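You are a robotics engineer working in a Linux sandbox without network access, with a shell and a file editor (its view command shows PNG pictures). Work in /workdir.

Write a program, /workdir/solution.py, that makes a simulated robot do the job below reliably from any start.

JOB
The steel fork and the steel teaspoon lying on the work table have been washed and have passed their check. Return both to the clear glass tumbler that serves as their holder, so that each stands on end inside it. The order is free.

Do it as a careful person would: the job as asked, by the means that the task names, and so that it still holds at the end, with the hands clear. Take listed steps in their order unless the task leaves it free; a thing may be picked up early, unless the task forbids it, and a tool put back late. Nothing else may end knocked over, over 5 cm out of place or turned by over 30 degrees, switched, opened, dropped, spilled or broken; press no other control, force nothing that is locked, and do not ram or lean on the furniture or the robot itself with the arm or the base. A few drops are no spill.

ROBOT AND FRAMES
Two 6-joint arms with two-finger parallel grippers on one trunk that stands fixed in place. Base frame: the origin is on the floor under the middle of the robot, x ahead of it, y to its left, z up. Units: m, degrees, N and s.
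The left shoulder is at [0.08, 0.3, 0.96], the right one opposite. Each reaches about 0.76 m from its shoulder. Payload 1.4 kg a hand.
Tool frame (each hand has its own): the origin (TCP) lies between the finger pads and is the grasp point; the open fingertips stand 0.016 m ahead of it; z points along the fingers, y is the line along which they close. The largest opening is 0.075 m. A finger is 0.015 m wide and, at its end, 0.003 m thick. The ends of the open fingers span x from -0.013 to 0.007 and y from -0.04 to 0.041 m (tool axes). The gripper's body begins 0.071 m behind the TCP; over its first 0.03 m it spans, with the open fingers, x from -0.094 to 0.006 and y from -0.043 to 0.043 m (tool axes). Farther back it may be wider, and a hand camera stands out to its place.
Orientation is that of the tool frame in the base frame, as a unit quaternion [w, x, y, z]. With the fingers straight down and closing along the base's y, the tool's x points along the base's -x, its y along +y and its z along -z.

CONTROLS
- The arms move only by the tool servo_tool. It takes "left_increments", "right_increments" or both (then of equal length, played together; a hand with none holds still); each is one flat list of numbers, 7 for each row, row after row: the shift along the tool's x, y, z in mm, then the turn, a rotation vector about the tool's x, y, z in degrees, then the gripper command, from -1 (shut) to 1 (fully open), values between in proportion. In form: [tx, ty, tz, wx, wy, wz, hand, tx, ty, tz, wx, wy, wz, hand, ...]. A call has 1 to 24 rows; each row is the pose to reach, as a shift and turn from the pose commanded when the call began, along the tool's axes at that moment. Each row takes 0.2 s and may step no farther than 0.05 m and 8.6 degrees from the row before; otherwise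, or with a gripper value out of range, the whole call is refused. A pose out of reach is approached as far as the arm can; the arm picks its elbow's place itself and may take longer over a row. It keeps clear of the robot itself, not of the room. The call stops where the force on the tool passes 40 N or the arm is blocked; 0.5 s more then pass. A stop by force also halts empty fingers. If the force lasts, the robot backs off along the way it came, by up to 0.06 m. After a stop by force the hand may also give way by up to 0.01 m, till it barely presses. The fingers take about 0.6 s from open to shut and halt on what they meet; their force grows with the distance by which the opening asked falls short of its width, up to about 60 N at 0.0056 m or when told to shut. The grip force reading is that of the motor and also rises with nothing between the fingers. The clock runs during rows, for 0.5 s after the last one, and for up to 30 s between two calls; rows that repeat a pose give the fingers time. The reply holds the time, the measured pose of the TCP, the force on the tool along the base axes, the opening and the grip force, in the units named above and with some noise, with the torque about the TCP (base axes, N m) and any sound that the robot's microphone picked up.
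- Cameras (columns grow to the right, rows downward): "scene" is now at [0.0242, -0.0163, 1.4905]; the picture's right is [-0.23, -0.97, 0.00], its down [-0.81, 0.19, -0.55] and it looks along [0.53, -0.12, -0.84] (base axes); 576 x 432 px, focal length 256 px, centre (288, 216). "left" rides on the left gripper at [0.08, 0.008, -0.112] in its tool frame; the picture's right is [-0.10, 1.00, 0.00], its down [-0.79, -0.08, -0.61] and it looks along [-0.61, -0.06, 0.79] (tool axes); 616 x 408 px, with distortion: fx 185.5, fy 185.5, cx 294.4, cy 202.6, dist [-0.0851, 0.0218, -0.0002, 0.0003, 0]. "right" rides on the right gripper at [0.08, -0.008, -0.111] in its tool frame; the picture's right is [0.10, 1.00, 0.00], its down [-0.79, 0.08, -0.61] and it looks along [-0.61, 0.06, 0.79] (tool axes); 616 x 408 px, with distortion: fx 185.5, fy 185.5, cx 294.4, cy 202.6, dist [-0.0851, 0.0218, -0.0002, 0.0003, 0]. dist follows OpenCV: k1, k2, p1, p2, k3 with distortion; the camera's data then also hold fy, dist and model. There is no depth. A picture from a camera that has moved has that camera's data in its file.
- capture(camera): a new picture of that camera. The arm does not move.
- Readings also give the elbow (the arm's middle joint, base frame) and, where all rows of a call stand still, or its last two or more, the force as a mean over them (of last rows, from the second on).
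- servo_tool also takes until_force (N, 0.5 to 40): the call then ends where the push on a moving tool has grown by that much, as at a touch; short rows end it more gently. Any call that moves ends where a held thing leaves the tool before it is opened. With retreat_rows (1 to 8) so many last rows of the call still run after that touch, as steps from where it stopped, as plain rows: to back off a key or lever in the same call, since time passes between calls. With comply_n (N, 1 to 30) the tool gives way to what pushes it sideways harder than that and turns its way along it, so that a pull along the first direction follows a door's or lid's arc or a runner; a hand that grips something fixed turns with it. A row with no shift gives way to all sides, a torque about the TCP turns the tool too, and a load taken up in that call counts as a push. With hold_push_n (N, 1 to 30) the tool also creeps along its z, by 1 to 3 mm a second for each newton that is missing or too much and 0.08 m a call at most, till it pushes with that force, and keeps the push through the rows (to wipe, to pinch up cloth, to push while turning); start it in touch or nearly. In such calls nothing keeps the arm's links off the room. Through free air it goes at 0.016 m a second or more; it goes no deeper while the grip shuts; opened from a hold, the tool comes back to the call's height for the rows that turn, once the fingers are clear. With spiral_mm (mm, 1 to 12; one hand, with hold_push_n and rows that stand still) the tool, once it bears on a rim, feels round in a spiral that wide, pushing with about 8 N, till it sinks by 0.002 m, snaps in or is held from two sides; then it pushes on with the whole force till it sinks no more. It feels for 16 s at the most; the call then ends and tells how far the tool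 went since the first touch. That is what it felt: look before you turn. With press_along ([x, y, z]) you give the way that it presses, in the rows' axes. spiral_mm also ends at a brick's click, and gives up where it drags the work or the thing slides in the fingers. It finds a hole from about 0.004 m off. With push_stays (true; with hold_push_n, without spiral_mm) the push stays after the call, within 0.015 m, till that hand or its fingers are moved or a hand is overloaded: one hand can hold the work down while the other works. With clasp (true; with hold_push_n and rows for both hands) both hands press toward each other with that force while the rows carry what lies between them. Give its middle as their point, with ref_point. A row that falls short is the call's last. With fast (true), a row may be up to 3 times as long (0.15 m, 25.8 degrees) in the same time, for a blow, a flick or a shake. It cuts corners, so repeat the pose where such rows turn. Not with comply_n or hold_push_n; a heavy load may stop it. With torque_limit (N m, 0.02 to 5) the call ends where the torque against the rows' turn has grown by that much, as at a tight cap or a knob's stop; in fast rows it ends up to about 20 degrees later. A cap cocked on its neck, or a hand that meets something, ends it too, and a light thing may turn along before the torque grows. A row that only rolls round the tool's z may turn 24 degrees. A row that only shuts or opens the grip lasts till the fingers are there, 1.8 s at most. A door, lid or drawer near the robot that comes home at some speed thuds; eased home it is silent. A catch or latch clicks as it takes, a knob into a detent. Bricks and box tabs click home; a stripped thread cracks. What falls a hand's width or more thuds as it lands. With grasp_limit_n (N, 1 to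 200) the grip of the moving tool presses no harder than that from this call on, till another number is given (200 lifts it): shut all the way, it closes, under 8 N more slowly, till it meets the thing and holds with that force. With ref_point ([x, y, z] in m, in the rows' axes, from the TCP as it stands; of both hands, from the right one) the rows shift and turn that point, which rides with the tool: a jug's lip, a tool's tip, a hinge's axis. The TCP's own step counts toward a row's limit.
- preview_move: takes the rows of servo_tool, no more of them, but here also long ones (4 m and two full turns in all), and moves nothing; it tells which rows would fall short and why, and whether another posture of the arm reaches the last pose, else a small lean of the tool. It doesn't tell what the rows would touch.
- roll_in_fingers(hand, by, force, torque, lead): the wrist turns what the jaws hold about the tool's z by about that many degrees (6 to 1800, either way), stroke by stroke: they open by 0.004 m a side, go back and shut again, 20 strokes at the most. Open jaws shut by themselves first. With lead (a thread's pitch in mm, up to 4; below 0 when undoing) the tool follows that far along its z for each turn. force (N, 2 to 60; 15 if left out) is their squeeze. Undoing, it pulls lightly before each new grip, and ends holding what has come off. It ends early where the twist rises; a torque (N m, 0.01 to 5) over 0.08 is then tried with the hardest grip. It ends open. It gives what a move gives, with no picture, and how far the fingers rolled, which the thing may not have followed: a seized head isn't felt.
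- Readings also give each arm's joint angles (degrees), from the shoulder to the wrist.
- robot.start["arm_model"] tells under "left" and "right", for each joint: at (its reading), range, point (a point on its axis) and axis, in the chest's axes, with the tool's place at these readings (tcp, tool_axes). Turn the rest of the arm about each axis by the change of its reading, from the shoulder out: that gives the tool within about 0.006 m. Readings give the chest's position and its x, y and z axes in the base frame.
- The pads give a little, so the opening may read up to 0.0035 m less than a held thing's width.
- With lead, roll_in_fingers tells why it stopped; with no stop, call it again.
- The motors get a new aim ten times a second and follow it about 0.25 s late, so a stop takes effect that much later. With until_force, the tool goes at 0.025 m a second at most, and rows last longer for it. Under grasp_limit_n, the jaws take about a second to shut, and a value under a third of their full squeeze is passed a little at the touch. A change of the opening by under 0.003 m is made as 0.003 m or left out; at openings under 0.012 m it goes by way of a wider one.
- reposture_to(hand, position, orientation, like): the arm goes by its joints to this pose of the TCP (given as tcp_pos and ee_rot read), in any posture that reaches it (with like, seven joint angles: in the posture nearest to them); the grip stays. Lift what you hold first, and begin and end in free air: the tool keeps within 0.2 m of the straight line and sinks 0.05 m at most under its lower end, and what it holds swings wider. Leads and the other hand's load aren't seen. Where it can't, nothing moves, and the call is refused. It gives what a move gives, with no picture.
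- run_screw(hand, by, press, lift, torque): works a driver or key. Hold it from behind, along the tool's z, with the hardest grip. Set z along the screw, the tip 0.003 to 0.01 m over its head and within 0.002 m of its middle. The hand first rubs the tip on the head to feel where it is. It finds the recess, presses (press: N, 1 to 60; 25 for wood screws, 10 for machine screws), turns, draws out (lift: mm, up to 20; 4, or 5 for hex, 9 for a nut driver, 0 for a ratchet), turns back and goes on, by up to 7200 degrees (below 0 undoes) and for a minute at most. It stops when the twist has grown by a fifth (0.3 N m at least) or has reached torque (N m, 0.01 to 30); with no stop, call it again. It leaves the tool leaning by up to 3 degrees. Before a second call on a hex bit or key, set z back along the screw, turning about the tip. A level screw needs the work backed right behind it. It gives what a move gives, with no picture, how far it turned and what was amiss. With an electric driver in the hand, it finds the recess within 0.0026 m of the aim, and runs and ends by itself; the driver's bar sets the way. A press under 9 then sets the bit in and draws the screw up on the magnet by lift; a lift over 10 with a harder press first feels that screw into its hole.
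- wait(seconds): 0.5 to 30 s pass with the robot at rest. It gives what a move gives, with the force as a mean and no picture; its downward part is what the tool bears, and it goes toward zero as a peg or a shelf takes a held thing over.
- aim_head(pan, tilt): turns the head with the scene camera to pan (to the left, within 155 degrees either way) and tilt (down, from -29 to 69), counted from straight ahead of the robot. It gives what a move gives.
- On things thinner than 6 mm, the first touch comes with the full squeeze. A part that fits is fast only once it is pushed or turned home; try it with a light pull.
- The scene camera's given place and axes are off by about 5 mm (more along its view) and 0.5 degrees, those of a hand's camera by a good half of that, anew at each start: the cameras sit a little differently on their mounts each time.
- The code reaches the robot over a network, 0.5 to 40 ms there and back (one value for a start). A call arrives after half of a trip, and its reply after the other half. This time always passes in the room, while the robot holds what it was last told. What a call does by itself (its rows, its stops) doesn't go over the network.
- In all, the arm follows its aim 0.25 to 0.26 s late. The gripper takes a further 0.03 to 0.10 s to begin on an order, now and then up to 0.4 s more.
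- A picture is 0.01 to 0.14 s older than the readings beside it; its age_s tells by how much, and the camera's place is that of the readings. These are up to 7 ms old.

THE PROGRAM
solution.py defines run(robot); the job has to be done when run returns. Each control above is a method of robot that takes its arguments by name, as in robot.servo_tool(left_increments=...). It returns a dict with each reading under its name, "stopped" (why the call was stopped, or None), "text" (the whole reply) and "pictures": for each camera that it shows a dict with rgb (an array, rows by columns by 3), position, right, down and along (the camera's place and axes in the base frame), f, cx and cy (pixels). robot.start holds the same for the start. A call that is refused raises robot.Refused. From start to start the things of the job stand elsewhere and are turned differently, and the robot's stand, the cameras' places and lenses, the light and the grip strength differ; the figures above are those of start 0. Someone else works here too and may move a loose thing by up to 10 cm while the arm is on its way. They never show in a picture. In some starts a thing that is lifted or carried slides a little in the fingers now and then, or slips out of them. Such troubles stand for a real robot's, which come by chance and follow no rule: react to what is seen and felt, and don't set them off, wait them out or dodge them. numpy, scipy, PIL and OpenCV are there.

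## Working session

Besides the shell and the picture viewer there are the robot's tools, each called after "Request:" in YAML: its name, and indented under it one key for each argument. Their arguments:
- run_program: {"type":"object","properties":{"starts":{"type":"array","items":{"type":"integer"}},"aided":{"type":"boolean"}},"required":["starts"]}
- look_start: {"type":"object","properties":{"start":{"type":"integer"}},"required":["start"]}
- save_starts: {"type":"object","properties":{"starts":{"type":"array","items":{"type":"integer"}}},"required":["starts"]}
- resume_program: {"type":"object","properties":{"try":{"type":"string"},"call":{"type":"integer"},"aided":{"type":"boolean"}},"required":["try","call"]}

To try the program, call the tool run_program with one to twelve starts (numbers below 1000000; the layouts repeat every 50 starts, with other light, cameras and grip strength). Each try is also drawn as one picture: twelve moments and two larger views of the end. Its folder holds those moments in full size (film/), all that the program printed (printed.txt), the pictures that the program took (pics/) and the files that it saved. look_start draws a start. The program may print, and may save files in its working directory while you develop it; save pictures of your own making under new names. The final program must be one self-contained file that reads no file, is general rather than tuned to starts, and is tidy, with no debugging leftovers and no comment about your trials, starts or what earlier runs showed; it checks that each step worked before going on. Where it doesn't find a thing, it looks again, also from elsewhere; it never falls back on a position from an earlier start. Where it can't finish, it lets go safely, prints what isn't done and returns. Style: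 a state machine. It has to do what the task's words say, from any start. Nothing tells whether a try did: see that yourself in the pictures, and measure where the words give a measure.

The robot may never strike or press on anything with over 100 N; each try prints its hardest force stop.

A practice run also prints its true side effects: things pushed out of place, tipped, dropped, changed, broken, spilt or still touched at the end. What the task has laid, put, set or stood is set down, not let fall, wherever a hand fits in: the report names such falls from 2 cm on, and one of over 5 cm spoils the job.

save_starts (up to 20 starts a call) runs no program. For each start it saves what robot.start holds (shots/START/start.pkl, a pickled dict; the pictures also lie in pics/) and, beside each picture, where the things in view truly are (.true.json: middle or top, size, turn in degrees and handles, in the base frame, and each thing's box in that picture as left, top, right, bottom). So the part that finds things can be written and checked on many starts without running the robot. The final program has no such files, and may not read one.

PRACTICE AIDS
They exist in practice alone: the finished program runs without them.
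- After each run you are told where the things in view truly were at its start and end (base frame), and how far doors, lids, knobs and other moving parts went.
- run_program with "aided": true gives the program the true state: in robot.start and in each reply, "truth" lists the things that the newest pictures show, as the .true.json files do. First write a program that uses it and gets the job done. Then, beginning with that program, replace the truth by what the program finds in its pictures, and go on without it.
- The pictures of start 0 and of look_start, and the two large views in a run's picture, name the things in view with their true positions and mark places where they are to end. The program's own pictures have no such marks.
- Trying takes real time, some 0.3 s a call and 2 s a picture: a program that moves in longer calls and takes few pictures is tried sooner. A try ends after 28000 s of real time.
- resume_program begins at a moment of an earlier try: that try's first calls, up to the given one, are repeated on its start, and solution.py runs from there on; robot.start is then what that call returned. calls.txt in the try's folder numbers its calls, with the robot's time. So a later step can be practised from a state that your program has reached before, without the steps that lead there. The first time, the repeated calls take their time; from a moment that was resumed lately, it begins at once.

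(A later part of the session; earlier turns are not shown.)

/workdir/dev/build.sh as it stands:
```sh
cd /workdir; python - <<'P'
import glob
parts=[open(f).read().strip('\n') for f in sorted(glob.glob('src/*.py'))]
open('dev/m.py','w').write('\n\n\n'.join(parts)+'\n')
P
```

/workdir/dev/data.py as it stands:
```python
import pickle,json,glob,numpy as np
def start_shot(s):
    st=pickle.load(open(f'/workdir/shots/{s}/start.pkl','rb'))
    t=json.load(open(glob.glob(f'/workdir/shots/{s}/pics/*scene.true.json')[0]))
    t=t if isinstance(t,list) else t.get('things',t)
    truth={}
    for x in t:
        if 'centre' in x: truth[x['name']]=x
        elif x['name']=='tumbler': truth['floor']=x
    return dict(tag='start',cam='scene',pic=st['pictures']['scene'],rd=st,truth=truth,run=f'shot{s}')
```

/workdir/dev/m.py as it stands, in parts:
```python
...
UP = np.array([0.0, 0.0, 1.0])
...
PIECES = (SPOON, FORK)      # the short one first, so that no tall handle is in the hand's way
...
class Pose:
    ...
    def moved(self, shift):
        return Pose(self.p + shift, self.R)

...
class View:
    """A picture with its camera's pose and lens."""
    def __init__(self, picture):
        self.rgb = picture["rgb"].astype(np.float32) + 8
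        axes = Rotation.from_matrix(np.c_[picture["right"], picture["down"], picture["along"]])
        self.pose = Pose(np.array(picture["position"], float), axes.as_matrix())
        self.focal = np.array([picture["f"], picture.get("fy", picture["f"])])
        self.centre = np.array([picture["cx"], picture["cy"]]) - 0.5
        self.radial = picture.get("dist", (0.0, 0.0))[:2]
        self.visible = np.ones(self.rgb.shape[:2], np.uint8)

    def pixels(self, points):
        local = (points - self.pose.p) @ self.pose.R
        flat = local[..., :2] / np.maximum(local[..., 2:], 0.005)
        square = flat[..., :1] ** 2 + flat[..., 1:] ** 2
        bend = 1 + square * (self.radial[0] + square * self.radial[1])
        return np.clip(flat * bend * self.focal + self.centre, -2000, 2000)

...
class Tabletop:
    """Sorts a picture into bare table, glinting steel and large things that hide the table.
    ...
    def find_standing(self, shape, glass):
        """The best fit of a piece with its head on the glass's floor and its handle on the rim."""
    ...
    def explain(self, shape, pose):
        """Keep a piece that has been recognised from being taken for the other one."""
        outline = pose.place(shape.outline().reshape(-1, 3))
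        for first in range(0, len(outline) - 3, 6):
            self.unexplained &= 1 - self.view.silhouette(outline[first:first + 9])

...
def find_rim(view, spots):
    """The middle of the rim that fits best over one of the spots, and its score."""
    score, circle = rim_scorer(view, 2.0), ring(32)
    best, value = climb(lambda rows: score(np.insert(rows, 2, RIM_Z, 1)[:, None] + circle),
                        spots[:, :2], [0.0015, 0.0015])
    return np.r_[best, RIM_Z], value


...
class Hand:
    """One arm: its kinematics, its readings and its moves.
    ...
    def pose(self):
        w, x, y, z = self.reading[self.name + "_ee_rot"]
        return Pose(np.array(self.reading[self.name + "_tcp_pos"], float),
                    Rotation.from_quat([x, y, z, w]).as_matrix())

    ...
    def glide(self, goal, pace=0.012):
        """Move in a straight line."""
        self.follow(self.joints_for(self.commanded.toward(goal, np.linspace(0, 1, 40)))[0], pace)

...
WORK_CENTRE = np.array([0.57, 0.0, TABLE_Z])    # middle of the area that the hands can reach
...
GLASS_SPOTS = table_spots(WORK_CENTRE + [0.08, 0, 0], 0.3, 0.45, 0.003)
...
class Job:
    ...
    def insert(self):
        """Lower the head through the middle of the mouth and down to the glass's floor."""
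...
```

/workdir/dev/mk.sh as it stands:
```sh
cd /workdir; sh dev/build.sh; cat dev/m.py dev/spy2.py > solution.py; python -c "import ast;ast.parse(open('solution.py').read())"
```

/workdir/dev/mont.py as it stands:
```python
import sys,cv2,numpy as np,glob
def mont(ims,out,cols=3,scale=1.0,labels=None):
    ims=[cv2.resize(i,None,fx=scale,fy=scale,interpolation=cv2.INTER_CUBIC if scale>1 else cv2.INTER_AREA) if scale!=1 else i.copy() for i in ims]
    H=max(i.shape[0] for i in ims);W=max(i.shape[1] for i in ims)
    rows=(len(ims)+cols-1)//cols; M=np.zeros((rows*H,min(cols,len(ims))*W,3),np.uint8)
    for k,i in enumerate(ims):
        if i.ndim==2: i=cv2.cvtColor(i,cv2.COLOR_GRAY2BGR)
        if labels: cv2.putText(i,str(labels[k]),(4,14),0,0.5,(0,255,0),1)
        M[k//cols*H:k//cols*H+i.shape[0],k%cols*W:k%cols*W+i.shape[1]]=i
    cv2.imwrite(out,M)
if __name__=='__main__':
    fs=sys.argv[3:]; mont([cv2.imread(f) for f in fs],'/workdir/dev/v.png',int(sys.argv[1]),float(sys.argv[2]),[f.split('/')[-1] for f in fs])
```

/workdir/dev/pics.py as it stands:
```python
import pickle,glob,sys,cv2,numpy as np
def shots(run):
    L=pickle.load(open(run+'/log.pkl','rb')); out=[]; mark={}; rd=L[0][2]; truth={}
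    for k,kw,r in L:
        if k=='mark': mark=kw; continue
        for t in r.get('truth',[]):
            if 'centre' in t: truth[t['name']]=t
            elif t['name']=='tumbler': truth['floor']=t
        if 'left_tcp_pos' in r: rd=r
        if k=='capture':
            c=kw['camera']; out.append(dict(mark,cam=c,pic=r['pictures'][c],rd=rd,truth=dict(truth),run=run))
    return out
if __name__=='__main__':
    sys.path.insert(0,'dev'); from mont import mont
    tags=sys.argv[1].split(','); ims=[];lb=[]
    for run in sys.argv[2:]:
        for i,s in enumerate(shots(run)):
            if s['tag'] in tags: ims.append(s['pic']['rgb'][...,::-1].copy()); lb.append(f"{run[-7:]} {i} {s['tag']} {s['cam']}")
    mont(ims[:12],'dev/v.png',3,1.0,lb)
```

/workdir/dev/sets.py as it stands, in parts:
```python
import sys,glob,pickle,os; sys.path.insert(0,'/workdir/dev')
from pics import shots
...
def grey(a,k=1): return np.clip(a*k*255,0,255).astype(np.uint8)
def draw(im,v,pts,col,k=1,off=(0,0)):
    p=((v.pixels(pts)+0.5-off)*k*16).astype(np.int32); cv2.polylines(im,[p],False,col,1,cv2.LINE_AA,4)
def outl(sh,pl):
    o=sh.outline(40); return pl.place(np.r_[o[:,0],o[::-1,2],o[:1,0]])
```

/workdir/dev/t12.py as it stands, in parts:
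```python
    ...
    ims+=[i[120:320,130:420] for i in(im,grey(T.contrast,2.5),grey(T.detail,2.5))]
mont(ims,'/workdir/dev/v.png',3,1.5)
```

```bash
cd /workdir; cat > dev/ends.py <<'E'
import sys,glob,json,cv2,numpy as np
sys.path.insert(0,'/workdir/dev')
from m import *
tiles=[]
for run in sys.argv[1:]:
    f=sorted(glob.glob(run+'/pics/*scene.png'))[-1]; im=cv2.imread(f); j=json.load(open(f[:-3]+'json')); j['rgb']=im[...,::-1]
    j=j if 'position' in j else {**j,**j['camera']}
    v=View(j); rim,s=find_rim(v,GLASS_SPOTS); u,w=v.pixels(rim).round().astype(int)
    t=cv2.resize(im[w-48:w+42,u-40:u+40],None,fx=4,fy=4,interpolation=cv2.INTER_CUBIC); cv2.putText(t,run.split('start')[1],(4,18),0,0.6,(0,0,255),2); tiles.append(t)
while len(tiles)%4: tiles.append(0*tiles[0])
cv2.imwrite('/workdir/dev/v.png',np.vstack([np.hstack(tiles[i:i+4]) for i in range(0,len(tiles),4)]))
E
python dev/ends.py runs/026*; cat runs/026_start208/calls.txt | sed -n 55,90p | cut -c1-200
```

```text
55 108.2 s capture
56 112.1 s servo_tool
57 113.0 s servo_tool
58 113.0 s capture
59 114.8 s servo_tool
60 116.3 s servo_tool
61 117.6 s servo_tool
62 121.6 s servo_tool
63 125.5 s servo_tool
64 126.5 s aim_head
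65 126.5 s capture
66 130.9 s servo_tool
67 134.2 s servo_tool
68 134.2 s capture
69 138.3 s servo_tool
70 141.8 s servo_tool
71 145.9 s aim_head
72 145.9 s capture
73 152.3 s servo_tool
74 152.3 s capture
75 158.5 s servo_tool
76 162.7 s aim_head
77 162.7 s capture
78 167.1 s servo_tool
79 170.4 s servo_tool
80 170.4 s capture
81 174.6 s servo_tool
82 177.9 s servo_tool
83 182.4 s aim_head
84 182.4 s capture
85 188.9 s servo_tool
86 188.9 s capture
87 195.2 s servo_tool
88 199.4 s servo_tool
89 203.3 s servo_tool
90 203.3 s capture
```

View /workdir/dev/v.png

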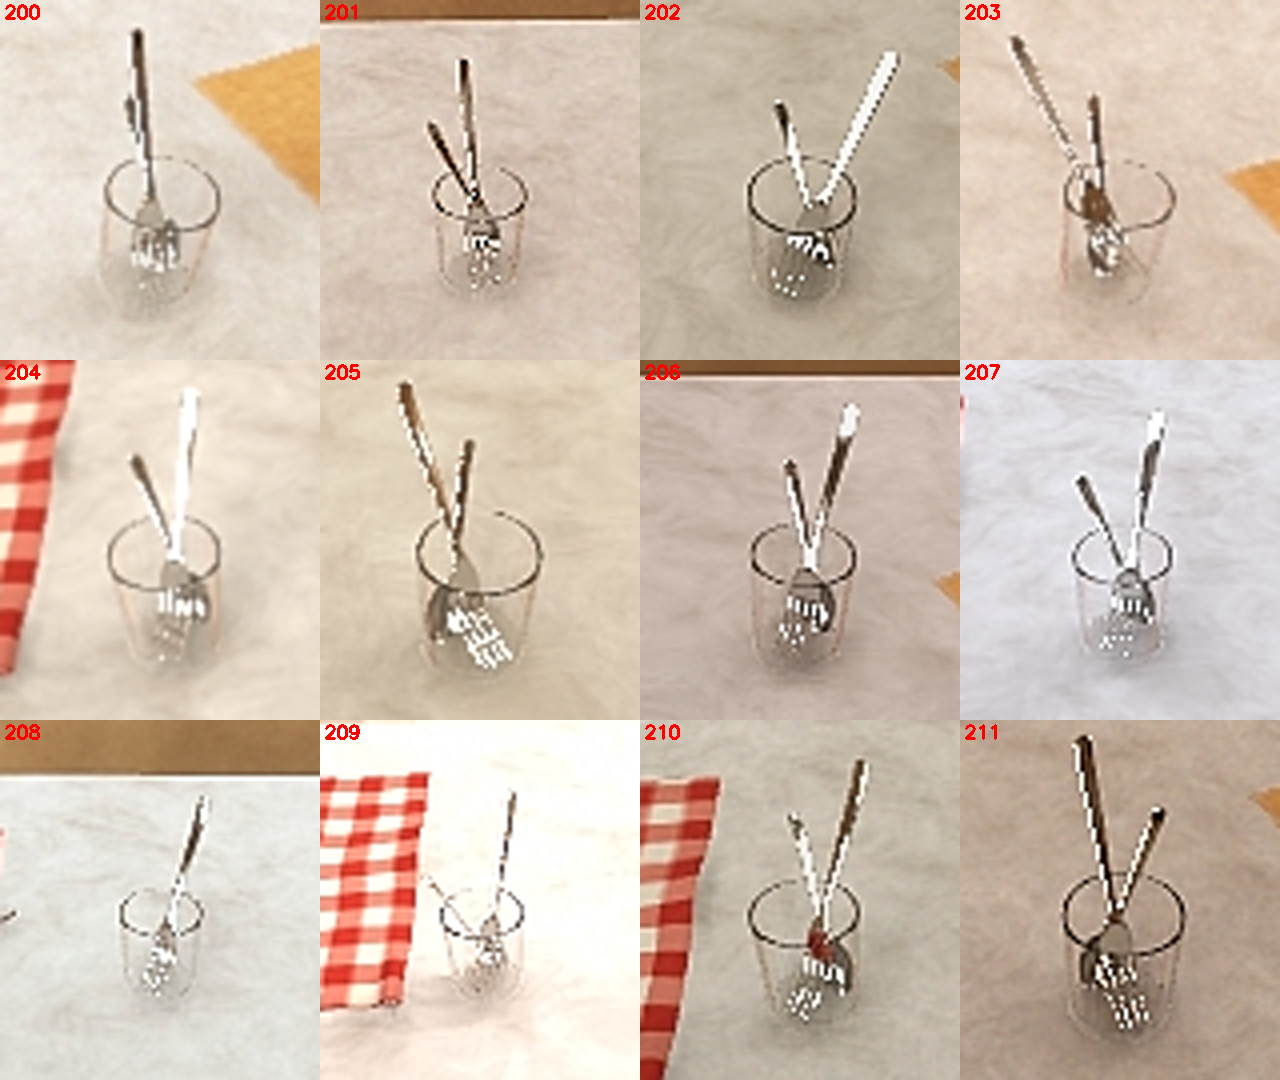

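View /workdir/runs/026_start208/film.png

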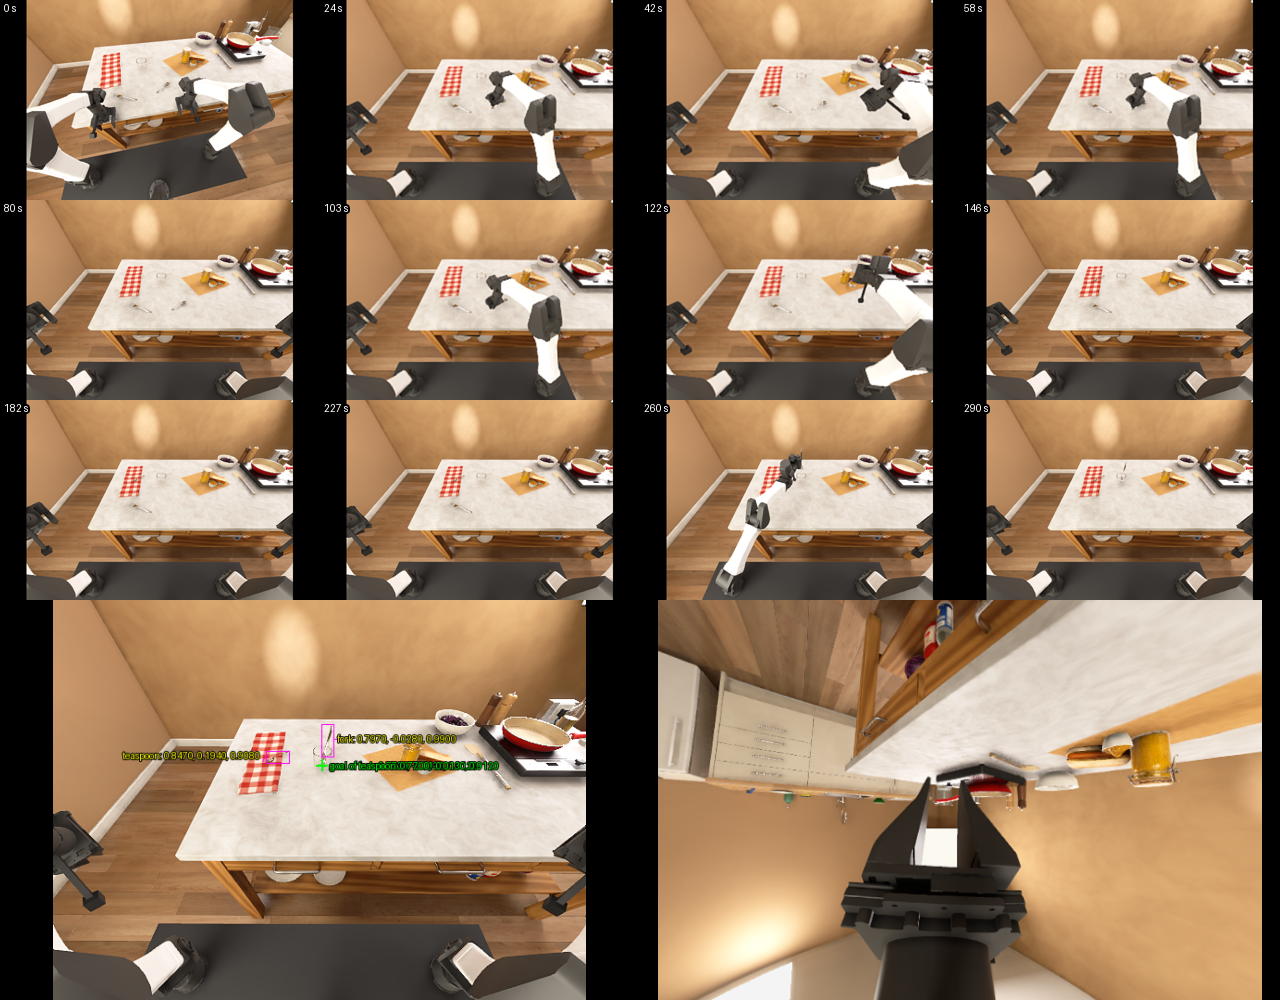

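```bash
cd /workdir; cp dev/m.py dev/final_026.py; sh dev/mk.sh
```

```text
(no output)
```

Request:
run_program:
  starts: [208,203,204,209]
  aided: true

```text
start 208: the program ran to its end; ended at 184 s after 94 calls; force stops 0; side effects: none; picture: runs/027_start208/film.png
truly, at the start (base frame, m): fork middle [0.496, 0.142, 0.911], turned 66.0 degrees; tumbler top [0.771, -0.013, 0.912], turned 14.0 degrees; teaspoon middle [0.532, -0.141, 0.907], turned -55.0 degrees; cutlery drawer middle [0.556, 0.077, 0.768], slid to 0.0 (shut 0.0, open 0.34); utensil drawer middle [0.556, -0.5, 0.768], slid to 0.0 (shut 0.0, open 0.34)
truly, at the end (base frame, m): fork middle [0.795, -0.032, 0.99], turned 145.0 degrees; tumbler top [0.771, -0.013, 0.912], turned 14.0 degrees; teaspoon middle [0.798, -0.024, 0.976], turned -153.0 degrees
truly, parts that move: cutlery drawer slides from 0 (shut) to 340 (open) mm: 0 at the start, 0 to 0 on the way, 0 at the end; utensil drawer slides from 0 (shut) to 340 (open) mm: 0 at the start, 0 to 0 on the way, 0 at the end; wooden jar lid turns from 0 (shut) to 125 (open) degrees: -0 at the start, -0 to -0 on the way, -0 at the end; wire clamp bow slides from 0 (shut) to 9 (open) mm: 1.5 at the start, 1.5 to 1.5 on the way, 1.5 at the end; wire clamp loop turns from 0 (shut) to 235 (open) degrees: -0.3 at the start, -0.3 to -0.3 on the way, -0.3 at the end; wire clamp lever turns from 0 (shut) to 155 (open) degrees: -0 at the start, -0 to -0 on the way, -0 at the end
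Setback in step 'pinch': the left hand was stopped: stopped in row 6 (left hand): the held thing left the tool; the commanded pose is now the measured one
The teaspoon stands in the glass.
The fork stands in the glass.

start 203: the program ran to its end; ended at 285 s after 154 calls; force stops 0; side effects: none; picture: runs/027_start203/film.png
truly, at the start (base frame, m): fork middle [0.376, 0.123, 0.911], turned -70.0 degrees; tumbler top [0.675, -0.137, 0.912], turned -29.0 degrees; teaspoon middle [0.544, -0.052, 0.907], turned 111.0 degrees; utensil drawer middle [0.506, -0.55, 0.768], slid to 0.0 (shut 0.0, open 0.34); cutlery drawer middle [0.506, 0.027, 0.768], slid to 0.0 (shut 0.0, open 0.34)
truly, at the end (base frame, m): fork middle [0.702, -0.153, 0.99], turned 150.0 degrees; tumbler top [0.675, -0.137, 0.912], turned -29.0 degrees; teaspoon middle [0.68, -0.161, 0.973], turned 46.0 degrees; utensil drawer middle [0.506, -0.55, 0.768], slid to 0.0 (shut 0.0, open 0.34)
truly, parts that move: utensil drawer slides from 0 (shut) to 340 (open) mm: 0 at the start, 0 to 0 on the way, 0 at the end; cutlery drawer slides from 0 (shut) to 340 (open) mm: 0 at the start, 0 to 0 on the way, 0 at the end; wire clamp lever turns from 0 (shut) to 155 (open) degrees: -0 at the start, -0 to -0 on the way, -0 at the end; wire clamp bow slides from 0 (shut) to 9 (open) mm: 1.5 at the start, 1.5 to 1.5 on the way, 1.5 at the end; wooden jar lid turns from 0 (shut) to 125 (open) degrees: -0 at the start, -0 to -0 on the way, -0 at the end; wire clamp loop turns from 0 (shut) to 235 (open) degrees: -0.3 at the start, -0.3 to -0.3 on the way, -0.3 at the end
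Setback in step 'sight': the right hand was stopped: stopped in row 15 (right hand): the held thing left the tool; the commanded pose is now the measured one
Setback in step 'lay': the right hand was stopped: stopped in row 10 (right hand): the held thing left the tool; the commanded pose is now the measured one
The teaspoon stands in the glass.
The fork stands in the glass.

start 204: the program ran to its end; ended at 226 s after 116 calls; force stops 0; side effects: none; picture: runs/027_start204/film.png
truly, at the start (base frame, m): fork middle [0.45, 0.186, 0.911], turned -55.0 degrees; tumbler top [0.606, 0.1, 0.912], turned -65.0 degrees; teaspoon middle [0.488, -0.129, 0.907], turned -84.0 degrees; cutlery drawer middle [0.506, 0.127, 0.768], slid to 0.0 (shut 0.0, open 0.34); tumbler middle [0.606, 0.1, 0.946], turned -65.0 degrees; utensil drawer middle [0.506, -0.45, 0.768], slid to 0.0 (shut 0.0, open 0.34)
truly, at the end (base frame, m): fork middle [0.638, 0.093, 0.993], turned 154.0 degrees; tumbler top [0.606, 0.1, 0.912], turned -65.0 degrees; teaspoon middle [0.616, 0.09, 0.968], turned 162.0 degrees; utensil drawer middle [0.506, -0.45, 0.768], slid to 0.0 (shut 0.0, open 0.34)
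truly, parts that move: cutlery drawer slides from 0 (shut) to 340 (open) mm: 0 at the start, 0 to 0 on the way, 0 at the end; utensil drawer slides from 0 (shut) to 340 (open) mm: 0 at the start, 0 to 0 on the way, 0 at the end; wire clamp bow slides from 0 (shut) to 9 (open) mm: 1.5 at the start, 1.5 to 1.5 on the way, 1.5 at the end; wire clamp lever turns from 0 (shut) to 155 (open) degrees: -0 at the start, -0 to -0 on the way, -0 at the end; wooden jar lid turns from 0 (shut) to 125 (open) degrees: -0 at the start, -0 to -0 on the way, -0 at the end
Setback in step 'sight': the right hand was stopped: stopped in row 12 (right hand): the held thing left the tool; the commanded pose is now the measured one
Setback in step 'approach': the fork is not where it was seen
The teaspoon stands in the glass.
The fork stands in the glass.

start 209: the program ran to its end; ended at 167 s after 92 calls; force stops 0; side effects: none; picture: runs/027_start209/film.png
truly, at the start (base frame, m): fork middle [0.49, 0.082, 0.911], turned 87.0 degrees; tumbler top [0.702, 0.081, 0.912], turned 99.0 degrees; teaspoon middle [0.554, -0.089, 0.907], turned 154.0 degrees; utensil drawer middle [0.606, -0.5, 0.768], slid to 0.0 (shut 0.0, open 0.34); cutlery drawer middle [0.606, 0.077, 0.768], slid to 0.0 (shut 0.0, open 0.34)
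truly, at the end (base frame, m): fork middle [0.73, 0.068, 0.99], turned 155.0 degrees; tumbler top [0.702, 0.081, 0.912], turned 99.0 degrees; teaspoon middle [0.732, 0.077, 0.976], turned -141.0 degrees
truly, parts that move: utensil drawer slides from 0 (shut) to 340 (open) mm: 0 at the start, 0 to 0 on the way, 0 at the end; cutlery drawer slides from 0 (shut) to 340 (open) mm: 0 at the start, 0 to 0 on the way, 0 at the end; wire clamp lever turns from 0 (shut) to 155 (open) degrees: -0 at the start, -0 to -0 on the way, -0 at the end; wooden jar lid turns from 0 (shut) to 125 (open) degrees: -0 at the start, -0 to -0 on the way, -0 at the end; wire clamp loop turns from 0 (shut) to 235 (open) degrees: -0.3 at the start, -0.3 to -0.3 on the way, -0.3 at the end; wire clamp bow slides from 0 (shut) to 9 (open) mm: 1.5 at the start, 1.5 to 1.5 on the way, 1.5 at the end
The teaspoon stands in the glass.
The fork stands in the glass.
```

```bash
cd /workdir; cat > solution.py <<'E'
def show(r):
    print(r.get('time'), r.get('right_tcp_pos'), r.get('right_width'), r.get('stopped'), r.get('heard'))
    for t in r.get('truth', []):
        if t['name'] in ('teaspoon','tumbler'): print('  ', {k:v for k,v in t.items() if k not in ('box','size')})
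def run(robot):
    show(robot.start)
    show(robot.capture(camera='scene'))
    show(robot.wait(seconds=1))
    show(robot.capture(camera='scene'))
E
```

```text
(no output)
```

Request:
resume_program:
  try: "026_start208"
  call: 59
  aided: true

```text
start 208: the program ran to its end; ended at 116 s after 3 calls; force stops 0; side effects: none; picture: runs/028_start208/film.png
truly, at the start (base frame, m): fork middle [0.496, 0.142, 0.911], turned 66.0 degrees; tumbler top [0.771, -0.013, 0.912], turned 14.0 degrees; teaspoon middle [0.532, -0.141, 0.907], turned -55.0 degrees; cutlery drawer middle [0.556, 0.077, 0.768], slid to 0.0 (shut 0.0, open 0.34); utensil drawer middle [0.556, -0.5, 0.768], slid to 0.0 (shut 0.0, open 0.34)
truly, at the end (base frame, m): fork middle [0.496, 0.142, 0.911], turned 66.0 degrees; tumbler top [0.771, -0.013, 0.912], turned 14.0 degrees; teaspoon middle [0.847, 0.194, 0.908], turned 140.0 degrees; tumbler middle [0.771, -0.013, 0.946], turned 14.0 degrees; red checked tea towel middle [0.84, 0.256, 0.901], its own corners [[0.602, 0.324, 0.901], [0.605, 0.319, 0.903], [1.061, 0.34, 0.903], [1.063, 0.342, 0.901]], 54% lying open; wooden jar lid middle [0.8, -0.4, 1.021], turned to -0.0 degrees (shut 0.0, open 125.0); cutlery drawer middle [0.556, 0.077, 0.768], slid to 0.0 (shut 0.0, open 0.34); clip-top mustard jar middle [0.8, -0.399, 0.957], turned -76.0 degrees; burlap cloth middle [0.814, -0.421, 0.901], its own corners [[0.617, -0.314, 0.901], [0.767, -0.641, 0.901], [1.012, -0.528, 0.901], [0.865, -0.2, 0.901]], 100% lying open
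truly, parts that move: cutlery drawer slides from 0 (shut) to 340 (open) mm: 0 at the start, 0 to 0 on the way, 0 at the end; utensil drawer slides from 0 (shut) to 340 (open) mm: 0 at the start, 0 to 0 on the way, 0 at the end; wooden jar lid turns from 0 (shut) to 125 (open) degrees: -0 at the start, -0 to -0 on the way, -0 at the end
114.8 [0.7549, -0.0305, 1.092] 0.0 stopped in row 5 (right hand): the held thing left the tool; the commanded pose is now the measured one thud
   {'name': 'tumbler', 'top': [0.771, -0.013, 0.912], 'yaw': 14.0}
   {'name': 'teaspoon', 'centre': [0.838, 0.172, 0.916], 'yaw': 143.0, 'tilt': 28, 'foot_top_z': [0.894, 0.939], 'handles': [[0.853, 0.16, 0.919]]}
   {'name': 'tumbler', 'centre': [0.771, -0.013, 0.946], 'yaw': 14.0, 'tilt': 0, 'foot_top_z': [0.9, 0.992]}
None None None None None
   {'name': 'tumbler', 'top': [0.771, -0.013, 0.912], 'yaw': 14.0}
   {'name': 'teaspoon', 'centre': [0.838, 0.172, 0.916], 'yaw': 143.0, 'tilt': 28, 'foot_top_z': [0.894, 0.939], 'handles': [[0.853, 0.16, 0.919]]}
   {'name': 'tumbler', 'centre': [0.771, -0.013, 0.946], 'yaw': 14.0, 'tilt': 0, 'foot_top_z': [0.9, 0.992]}
116.3 [0.7548, -0.0302, 1.0916] 0.0 None None
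   {'name': 'tumbler', 'top': [0.771, -0.013, 0.912], 'yaw': 14.0}
   {'name': 'teaspoon', 'centre': [0.847, 0.194, 0.908], 'yaw': 140.0, 'tilt': 17, 'foot_top_z': [0.897, 0.92], 'handles': [[0.861, 0.181, 0.908]]}
   {'name': 'tumbler', 'centre': [0.771, -0.013, 0.946], 'yaw': 14.0, 'tilt': 0, 'foot_top_z': [0.9, 0.992]}
None None None None None
   {'name': 'tumbler', 'top': [0.771, -0.013, 0.912], 'yaw': 14.0}
   {'name': 'teaspoon', 'centre': [0.847, 0.194, 0.908], 'yaw': 140.0, 'tilt': 17, 'foot_top_z': [0.897, 0.92], 'handles': [[0.861, 0.181, 0.908]]}
   {'name': 'tumbler', 'centre': [0.771, -0.013, 0.946], 'yaw': 14.0, 'tilt': 0, 'foot_top_z': [0.9, 0.992]}
```

Request:
resume_program:
  try: "026_start208"
  call: 58
  aided: true

```text
start 208: the program ran to its end; ended at 115 s after 3 calls; force stops 0; side effects: teaspoon is still touched; picture: runs/029_start208/film.png
truly, at the start (base frame, m): fork middle [0.496, 0.142, 0.911], turned 66.0 degrees; tumbler top [0.771, -0.013, 0.912], turned 14.0 degrees; teaspoon middle [0.532, -0.141, 0.907], turned -55.0 degrees; cutlery drawer middle [0.556, 0.077, 0.768], slid to 0.0 (shut 0.0, open 0.34); utensil drawer middle [0.556, -0.5, 0.768], slid to 0.0 (shut 0.0, open 0.34)
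truly, at the end (base frame, m): fork middle [0.496, 0.142, 0.911], turned 66.0 degrees; tumbler top [0.771, -0.013, 0.912], turned 14.0 degrees; teaspoon middle [0.751, -0.02, 1.095], turned 50.0 degrees; tumbler middle [0.771, -0.013, 0.946], turned 14.0 degrees; red checked tea towel middle [0.84, 0.256, 0.901], its own corners [[0.602, 0.324, 0.901], [0.604, 0.319, 0.903], [1.061, 0.34, 0.903], [1.063, 0.342, 0.901]], 54% lying open; wooden jar lid middle [0.8, -0.4, 1.021], turned to -0.0 degrees (shut 0.0, open 125.0); cutlery drawer middle [0.556, 0.077, 0.768], slid to 0.0 (shut 0.0, open 0.34); clip-top mustard jar middle [0.8, -0.399, 0.957], turned -76.0 degrees
truly, parts that move: cutlery drawer slides from 0 (shut) to 340 (open) mm: 0 at the start, 0 to 0 on the way, 0 at the end; utensil drawer slides from 0 (shut) to 340 (open) mm: 0 at the start, 0 to 0 on the way, 0 at the end; wooden jar lid turns from 0 (shut) to 125 (open) degrees: -0 at the start, -0 to -0 on the way, -0 at the end
113.0 [0.7543, -0.0317, 1.1091] 0.0063 None None
   {'name': 'tumbler', 'top': [0.771, -0.013, 0.912], 'yaw': 14.0}
   {'name': 'teaspoon', 'centre': [0.751, -0.02, 1.095], 'yaw': 50.0, 'tilt': 104, 'foot_top_z': [1.025, 1.166], 'handles': [[0.749, -0.024, 1.114]]}
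   {'name': 'tumbler', 'centre': [0.771, -0.013, 0.946], 'yaw': 14.0, 'tilt': 0, 'foot_top_z': [0.9, 0.992]}
None None None None None
   {'name': 'tumbler', 'top': [0.771, -0.013, 0.912], 'yaw': 14.0}
   {'name': 'teaspoon', 'centre': [0.751, -0.02, 1.095], 'yaw': 50.0, 'tilt': 104, 'foot_top_z': [1.025, 1.166], 'handles': [[0.749, -0.024, 1.114]]}
   {'name': 'tumbler', 'centre': [0.771, -0.013, 0.946], 'yaw': 14.0, 'tilt': 0, 'foot_top_z': [0.9, 0.992]}
114.5 [0.7543, -0.0318, 1.1091] 0.0063 None None
   {'name': 'tumbler', 'top': [0.771, -0.013, 0.912], 'yaw': 14.0}
   {'name': 'teaspoon', 'centre': [0.751, -0.02, 1.095], 'yaw': 50.0, 'tilt': 104, 'foot_top_z': [1.025, 1.165], 'handles': [[0.749, -0.024, 1.114]]}
   {'name': 'tumbler', 'centre': [0.771, -0.013, 0.946], 'yaw': 14.0, 'tilt': 0, 'foot_top_z': [0.9, 0.992]}
None None None None None
   {'name': 'tumbler', 'top': [0.771, -0.013, 0.912], 'yaw': 14.0}
   {'name': 'teaspoon', 'centre': [0.751, -0.02, 1.095], 'yaw': 50.0, 'tilt': 104, 'foot_top_z': [1.025, 1.165], 'handles': [[0.749, -0.024, 1.114]]}
   {'name': 'tumbler', 'centre': [0.771, -0.013, 0.946], 'yaw': 14.0, 'tilt': 0, 'foot_top_z': [0.9, 0.992]}
```

```bash
cd /workdir; cp dev/final_026.py solution.py; sed -n 44,62p runs/026_start208/calls.txt; ls runs/026_start208/pics | grep png | tr '\n' ' '
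```

```text
44 91.2 s servo_tool
45 93.1 s servo_tool
46 94.0 s servo_tool
47 94.9 s servo_tool
48 95.8 s servo_tool
49 96.8 s servo_tool
50 97.7 s servo_tool
51 97.7 s capture
52 101.2 s servo_tool
53 103.1 s servo_tool
54 108.2 s servo_tool
55 108.2 s capture
56 112.1 s servo_tool
57 113.0 s servo_tool
58 113.0 s capture
59 114.8 s servo_tool
60 116.3 s servo_tool
61 117.6 s servo_tool
62 121.6 s servo_tool
000_left.png 000_right.png 000_scene.png 007_scene.png 011_right.png 020_right.png 030_scene.png 034_right.png 043_right.png 052_scene.png 056_right.png 066_right.png 071_right.png 075_scene.png 083_scene.png 087_left.png 092_scene.png 094_left.png 098_scene.png 101_left.png 106_scene.png 108_left.png 113_left.png 121_left.png 129_scene.png 132_left.png 139_left.png 143_left.png 148_scene.png 165_scene.png 
```

```bash
cd /workdir; cat dev/slips.py; python dev/slips.py $(ls -d runs/01[89]* runs/02[0-57]*) | cut -c1-200
```

```text
import pickle,glob,sys,os,numpy as np
for run in sys.argv[1:]:
    if not os.path.exists(run+'/log.pkl'): continue
    L=[e for e in pickle.load(open(run+'/log.pkl','rb')) if e[0]!='mark']; tclose=None; T={}
    for i,(k,kw,r) in enumerate(L):
        for t in r.get('truth',[]):
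            if 'centre' in t: T[t['name']]=t
        if 'grasp_limit_n' in kw: tclose=r['time']; before={n:T[n]['centre'] for n in('fork','teaspoon') if n in T}
        if k=='servo_tool' and r['stopped'] and 'left the tool' in r['stopped']:
            h='left' if 'left_increments' in kw else 'right'
            T2=dict(T)
            for k2,_,r2 in L[i:i+12]:
                for t in r2.get('truth',[]):
                    if 'centre' in t: T2[t['name']]=t
                if k2=='capture': break
            n=max(before,key=lambda n:np.linalg.norm(np.subtract(before[n],T2[n]['centre'])))
            print(run[5:],i,n,f"{r['time']-tclose:.1f}s tcp",np.round(r[h+'_tcp_pos'],2),'from',before[n][:2],'landed',T2[n]['centre'],T2[n]['tilt'],r.get('heard'))
018_start91 17 teaspoon 2.2s tcp [ 0.43 -0.14  0.95] from [0.436, -0.135] landed [0.434, -0.142, 0.907] 18 None
019_start51 75 fork 2.3s tcp [ 0.43 -0.01  0.94] from [0.432, -0.028] landed [0.431, -0.028, 0.911] 0 None
019_start59 40 teaspoon 6.8s tcp [0.57 0.08 1.1 ] from [0.473, -0.203] landed [0.632, 0.075, 0.907] 18 thud
019_start61 21 teaspoon 3.7s tcp [ 0.46 -0.11  1.02] from [0.444, -0.14] landed [0.462, -0.137, 0.907] 5 None
019_start62 73 fork 4.5s tcp [0.52 0.1  0.99] from [0.489, 0.144] landed [0.503, 0.121, 0.911] 0 None
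019_start63 49 fork 3.9s tcp [0.46 0.09 1.  ] from [0.412, 0.077] landed [0.45, 0.085, 0.911] 0 None
020_start67 16 teaspoon 4.0s tcp [ 0.43 -0.16  0.95] from [0.456, -0.099] landed [0.429, -0.147, 0.907] 0 None
020_start67 37 teaspoon 2.3s tcp [ 0.5  -0.1   0.94] from [0.499, -0.089] landed [0.503, -0.096, 0.907] 18 None
020_start68 18 teaspoon 4.4s tcp [ 0.52 -0.12  0.96] from [0.576, -0.117] landed [0.536, -0.126, 0.907] 18 None
020_start68 31 teaspoon 3.2s tcp [ 0.53 -0.12  0.95] from [0.537, -0.125] landed [0.528, -0.117, 0.907] 13 None
020_start68 117 fork 4.0s tcp [0.47 0.02 0.99] from [0.404, 0.012] landed [0.44, 0.004, 0.911] 0 None
020_start68 134 fork 6.0s tcp [0.5  0.03 0.99] from [0.443, 0.003] landed [0.483, 0.035, 0.911] 0 None
020_start68 167 fork 2.5s tcp [0.43 0.02 0.95] from [0.427, -0.008] landed [0.429, -0.004, 0.911] 0 None
020_start71 66 fork 2.5s tcp [0.4  0.14 0.95] from [0.385, 0.15] landed [0.386, 0.147, 0.911] 0 None
021_start81 79 fork 5.0s tcp [0.58 0.13 0.98] from [0.548, 0.208] landed [0.588, 0.131, 0.911] 0 None
021_start81 94 fork 2.7s tcp [0.59 0.13 0.95] from [0.586, 0.132] landed [0.588, 0.135, 0.911] 1 None
021_start81 110 fork 2.6s tcp [0.59 0.14 0.95] from [0.589, 0.135] landed [0.595, 0.131, 0.912] 1 None
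021_start82 44 fork 2.2s tcp [0.49 0.27 0.94] from [0.503, 0.238] landed [0.502, 0.239, 0.911] 0 None
021_start83 16 teaspoon 2.3s tcp [ 0.49 -0.23  0.95] from [0.462, -0.243] landed [0.467, -0.244, 0.907] 0 None
021_start83 31 teaspoon 4.7s tcp [ 0.57 -0.09  1.03] from [0.469, -0.248] landed [0.555, -0.143, 0.907] 0 None
021_start84 17 teaspoon 2.8s tcp [0.42 0.   0.95] from [0.428, -0.006] landed [0.427, 0.004, 0.907] 13 None
021_start93 20 teaspoon 4.2s tcp [ 0.53 -0.18  0.98] from [0.5, -0.238] landed [0.519, -0.206, 0.907] 18 None
021_start93 62 teaspoon 2.6s tcp [ 0.51 -0.19  0.95] from [0.509, -0.207] landed [0.513, -0.201, 0.907] 0 None
021_start93 78 teaspoon 2.0s tcp [ 0.51 -0.19  0.95] from [0.512, -0.201] landed [0.512, -0.198, 0.907] 5 None
021_start93 94 teaspoon 2.0s tcp [ 0.51 -0.18  0.94] from [0.51, -0.198] landed [0.51, -0.195, 0.907] 0 None
022_start96 19 fork 3.5s tcp [0.45 0.19 0.97] from [0.429, 0.206] landed [0.433, 0.196, 0.911] 0 None
022_start96 57 teaspoon 4.2s tcp [ 0.55 -0.08  1.04] from [0.459, -0.211] landed [0.615, -0.035, 0.907] 13 None
022_start99 22 teaspoon 4.1s tcp [ 0.49 -0.06  1.  ] from [0.467, -0.173] landed [0.494, -0.093, 0.907] 18 None
022_start99 76 fork 3.8s tcp [0.51 0.34 0.97] from [0.524, 0.332] landed [0.504, 0.324, 0.911] 0 None
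022_start99 110 fork 4.4s tcp [0.48 0.21 1.  ] from [0.487, 0.319] landed [0.472, 0.259, 0.911] 0 None
023_start72 19 teaspoon 4.2s tcp [ 0.56 -0.19  0.98] from [0.532, -0.255] landed [0.56, -0.206, 0.907] 18 None
023_start72 57 teaspoon 1.9s tcp [ 0.43 -0.31  0.94] from [0.412, -0.289] landed [0.41, -0.293, 0.907] 13 None
023_start83 66 fork 6.0s tcp [0.58 0.13 0.97] from [0.563, 0.193] landed [0.549, 0.128, 0.909] 99 None
023_start83 122 fork 14.8s tcp [0.71 0.01 1.1 ] from [0.552, 0.125] landed [0.762, -0.032, 0.989] 176 None
024_start53 74 fork 3.7s tcp [0.38 0.05 0.98] from [0.38, 0.125] landed [0.382, 0.112, 0.911] 0 None
024_start53 109 fork 2.6s tcp [0.39 0.12 0.94] from [0.393, 0.115] landed [0.394, 0.117, 0.911] 0 None
024_start77 21 fork 3.8s tcp [0.43 0.23 0.98] from [0.435, 0.217] landed [0.434, 0.219, 0.911] 0 None
024_start77 41 teaspoon 5.1s tcp [ 0.57 -0.09  1.01] from [0.482, -0.142] landed [0.592, -0.114, 0.907] 13 None
024_start77 152 fork 2.1s tcp [0.47 0.2  0.95] from [0.441, 0.209] landed [0.444, 0.208, 0.911] 0 None
025_start115 47 teaspoon 4.3s tcp [ 0.5  -0.14  1.  ] from [0.441, -0.156] landed [0.475, -0.15, 0.907] 13 None
025_start115 120 fork 3.7s tcp [0.43 0.02 0.99] from [0.426, 0.055] landed [0.42, 0.062, 0.911] 0 None
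025_start115 143 fork 1.8s tcp [0.42 0.06 0.95] from [0.419, 0.061] landed [0.418, 0.066, 0.911] 0 None
025_start115 197 fork 4.8s tcp [ 0.53 -0.01  1.02] from [0.415, -0.063] landed [0.517, -0.013, 0.911] 0 None
025_start121 50 fork 4.4s tcp [0.47 0.   1.06] from [0.385, 0.15] landed [0.466, -0.001, 0.911] 0 None
025_start77 56 fork 4.2s tcp [0.5  0.14 1.  ] from [0.435, 0.223] landed [0.461, 0.179, 0.911] 0 None
025_start77 91 fork 5.4s tcp [ 0.39 -0.01  0.97] from [0.461, 0.178] landed [0.434, 0.026, 0.911] 0 None
025_start83 60 fork 2.6s tcp [0.56 0.22 0.94] from [0.559, 0.194] landed [0.565, 0.193, 0.909] 99 None
027_start203 43 teaspoon 5.5s tcp [ 0.57 -0.07  1.05] from [0.431, -0.086] landed [0.586, -0.05, 0.907] 5 None
027_start203 63 teaspoon 5.4s tcp [ 0.45 -0.14  0.97] from [0.587, -0.047] landed [0.469, -0.086, 0.907] 13 None
027_start204 17 teaspoon 5.1s tcp [0.5  0.08 1.07] from [0.485, -0.129] landed [0.499, 0.066, 0.907] 13 None
027_start208 51 fork 2.5s tcp [0.49 0.12 0.95] from [0.497, 0.142] landed [0.495, 0.137, 0.911] 0 None
```

```bash
cd /workdir; python - <<'E'
import cv2,numpy as np
a=cv2.imread('runs/026_start208/pics/066_right.png'); b=cv2.imread('runs/026_start208/pics/071_right.png'); c=cv2.imread('runs/026_start208/pics/075_scene.png')
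c=cv2.resize(c[100:236,220:425],(616,408),interpolation=cv2.INTER_CUBIC); d=cv2.imread('runs/026_start208/pics/083_scene.png'); d=cv2.resize(d[100:236,180:385],(616,408),interpolation=cv2.INTER_CUBIC)
cv2.imwrite('dev/v.png',np.vstack([np.hstack([a,b]),np.hstack([c,d])]))
E
```

```text
(no output)
```

View /workdir/dev/v.png

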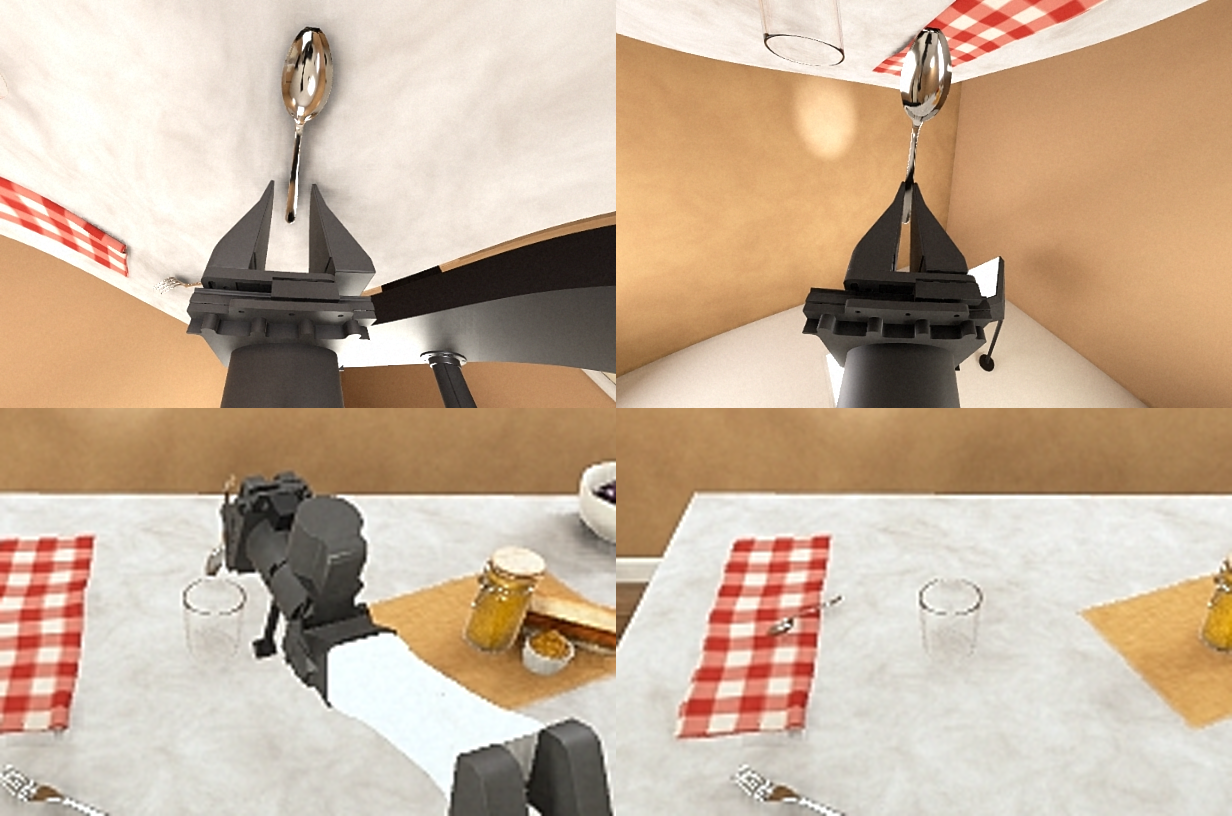

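```bash
cd /workdir; cat dev/m.py > solution.py; cat >> solution.py <<'E'

def show(h):
    r=h.reading
    print(r.get('time'), r.get('right_tcp_pos'), r.get('right_width'), r.get('right_finger_force'), r.get('stopped'), r.get('heard'))
    for t in r.get('truth', []):
        if t['name']=='teaspoon': print('  ', {k:v for k,v in t.items() if k not in ('box','size','name')}, 'in tool', (1000*(np.array(t['handles'][0])-h.pose.p)@h.pose.R).round(1), (1000*(np.array(t['centre'])-h.pose.p)@h.pose.R).round(1))
def run(robot):
    r=robot.wait(seconds=0.5)
    robot.start=r
    h=Hand(robot,'right'); h.opening=0.0; show(h)
    try:
        for dz in(-0.024,0.03,-0.03,0.03,-0.03,0.03,-0.03):
            h.glide(h.commanded.moved(dz*UP),pace=0.008); show(h)
    except Setback: show(h)
E
```

```text
(no output)
```

Request:
resume_program:
  try: "026_start208"
  call: 58
  aided: true

```text
start 208: the program ran to its end; ended at 128 s after 8 calls; force stops 0; side effects: teaspoon is still touched; picture: runs/030_start208/film.png
truly, at the start (base frame, m): fork middle [0.496, 0.142, 0.911], turned 66.0 degrees; tumbler top [0.771, -0.013, 0.912], turned 14.0 degrees; teaspoon middle [0.532, -0.141, 0.907], turned -55.0 degrees; cutlery drawer middle [0.556, 0.077, 0.768], slid to 0.0 (shut 0.0, open 0.34); utensil drawer middle [0.556, -0.5, 0.768], slid to 0.0 (shut 0.0, open 0.34)
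truly, at the end (base frame, m): fork middle [0.496, 0.142, 0.911], turned 66.0 degrees; tumbler top [0.771, -0.013, 0.912], turned 14.0 degrees; teaspoon middle [0.754, -0.021, 1.07], turned 51.0 degrees; tumbler middle [0.771, -0.013, 0.946], turned 14.0 degrees; red checked tea towel middle [0.84, 0.256, 0.901], its own corners [[0.602, 0.324, 0.901], [0.604, 0.319, 0.903], [1.061, 0.34, 0.903], [1.063, 0.342, 0.901]], 54% lying open; wooden jar lid middle [0.8, -0.4, 1.021], turned to -0.0 degrees (shut 0.0, open 125.0); cutlery drawer middle [0.556, 0.077, 0.768], slid to 0.0 (shut 0.0, open 0.34); clip-top mustard jar middle [0.8, -0.399, 0.957], turned -76.0 degrees; burlap cloth middle [0.814, -0.421, 0.901], its own corners [[0.617, -0.314, 0.901], [0.767, -0.641, 0.901], [1.012, -0.528, 0.901], [0.865, -0.2, 0.901]], 100% lying open
truly, parts that move: cutlery drawer slides from 0 (shut) to 340 (open) mm: 0 at the start, 0 to 0 on the way, 0 at the end; utensil drawer slides from 0 (shut) to 340 (open) mm: 0 at the start, 0 to 0 on the way, 0 at the end; wooden jar lid turns from 0 (shut) to 125 (open) degrees: -0 at the start, -0 to -0 on the way, -0 at the end
114.0 [0.7543, -0.0318, 1.1091] 0.0063 47.9 None None
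   {'centre': [0.751, -0.02, 1.095], 'yaw': 50.0, 'tilt': 104, 'foot_top_z': [1.025, 1.165], 'handles': [[0.749, -0.024, 1.114]]} in tool [-5.2  9.2 -1.1] [14.1 12.2 -1.2]
115.8 [0.7543, -0.0318, 1.0902] 0.0063 47.9 None None
   {'centre': [0.752, -0.02, 1.076], 'yaw': 49.0, 'tilt': 104, 'foot_top_z': [1.006, 1.147], 'handles': [[0.75, -0.023, 1.095]]} in tool [-4.9  9.8  0.1] [14.3 11.9 -0.3]
117.9 [0.7568, -0.031, 1.1012] 0.0063 48.3 None None
   {'centre': [0.754, -0.02, 1.087], 'yaw': 52.0, 'tilt': 103, 'foot_top_z': [1.016, 1.157], 'handles': [[0.751, -0.023, 1.105]]} in tool [-4.2  9.6 -1.8] [14.2 11.3 -0.8]
120.0 [0.7556, -0.0317, 1.086] 0.0063 48.1 None None
   {'centre': [0.753, -0.02, 1.073], 'yaw': 50.0, 'tilt': 103, 'foot_top_z': [1.002, 1.143], 'handles': [[0.751, -0.023, 1.091]]} in tool [-5.1  9.8 -0.2] [13.1 11.9 -0.4]
122.1 [0.7576, -0.0311, 1.1022] 0.0063 47.9 None None
   {'centre': [0.754, -0.02, 1.087], 'yaw': 52.0, 'tilt': 103, 'foot_top_z': [1.017, 1.158], 'handles': [[0.752, -0.023, 1.106]]} in tool [-4.1  9.6 -1.6] [15.1 11.7 -1.7]
124.2 [0.7554, -0.0317, 1.0838] 0.0063 47.8 None None
   {'centre': [0.753, -0.02, 1.07], 'yaw': 51.0, 'tilt': 103, 'foot_top_z': [1.0, 1.14], 'handles': [[0.751, -0.024, 1.089]]} in tool [-5.4  8.8 -0.3] [13.9 11.8 -0.3]
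126.3 [0.7577, -0.0312, 1.0984] 0.0063 48.2 None None
   {'centre': [0.754, -0.02, 1.084], 'yaw': 53.0, 'tilt': 102, 'foot_top_z': [1.013, 1.154], 'handles': [[0.752, -0.023, 1.103]]} in tool [-4.9  9.7 -1.5] [14.3 11.8 -1.5]
128.4 [0.7557, -0.0322, 1.0841] 0.0063 48.2 None None
   {'centre': [0.754, -0.021, 1.07], 'yaw': 51.0, 'tilt': 103, 'foot_top_z': [1.0, 1.14], 'handles': [[0.751, -0.024, 1.089]]} in tool [-5.1  9.3 -0.5] [14.3 11.1  0.1]
```

```bash
cd /workdir; cp dev/final_026.py solution.py
```

```text
(no output)
```

```bash
cd /workdir; cat > dev/t47.py <<'E'
from sets import *
import json
tiles=[]
for run in sys.argv[1:]:
    f=sorted(glob.glob('/workdir/'+run+'/pics/*scene.png'))[-1]; im=cv2.imread(f); j=json.load(open(f[:-3]+'json')); j['rgb']=im[...,::-1]
    v=View(j); rim,s=find_rim(v,GLASS_SPOTS); u,w=v.pixels(rim).round().astype(int)
    T=Tabletop(v,WORK_CENTRE,0.15); fits={sh:T.find_standing(sh,rim) for sh in PIECES}
    first=max(fits,key=lambda k:fits[k][1]); other=[p for p in PIECES if p is not first][0]
    T.explain(first,fits[first][0]); second=T.find_standing(other,rim)
    T.unexplained[:]=1; T.explain(other,fits[other][0]); third=T.find_standing(first,rim)
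    print(run,{k.name:round(x[1],2) for k,x in fits.items()},'then',other.name,round(second[1],2),'| reverse',first.name,round(third[1],2))
    k=4; t=cv2.resize(im[w-48:w+42,u-40:u+40],None,fx=k,fy=k,interpolation=cv2.INTER_CUBIC)
    st=cv2.cvtColor(cv2.resize(grey(T.steel)[w-48:w+42,u-40:u+40],None,fx=k,fy=k,interpolation=cv2.INTER_NEAREST),cv2.COLOR_GRAY2BGR)
    draw(st,v,outl(first,fits[first][0]),(0,0,255),k,(u-40,w-48)); draw(st,v,outl(other,second[0]),(0,255,0),k,(u-40,w-48))
    tiles.append(np.vstack([t,st]))
cv2.imwrite('/workdir/dev/v.png',np.hstack(tiles))
E
cd dev; python t47.py runs/026_start204 runs/026_start209 runs/025_start83 runs/026_start200
```

```text
runs/026_start204 {'teaspoon': np.float64(0.48), 'fork': np.float64(0.23)} then fork 0.14 | reverse teaspoon 0.32
runs/026_start209 {'teaspoon': np.float64(0.35), 'fork': np.float64(0.53)} then teaspoon 0.17 | reverse fork 0.13
runs/025_start83 {'teaspoon': np.float64(0.41), 'fork': np.float64(0.25)} then fork 0.07 | reverse teaspoon 0.06
runs/026_start200 {'teaspoon': np.float64(0.45), 'fork': np.float64(0.54)} then teaspoon 0.0 | reverse fork 0.21
```

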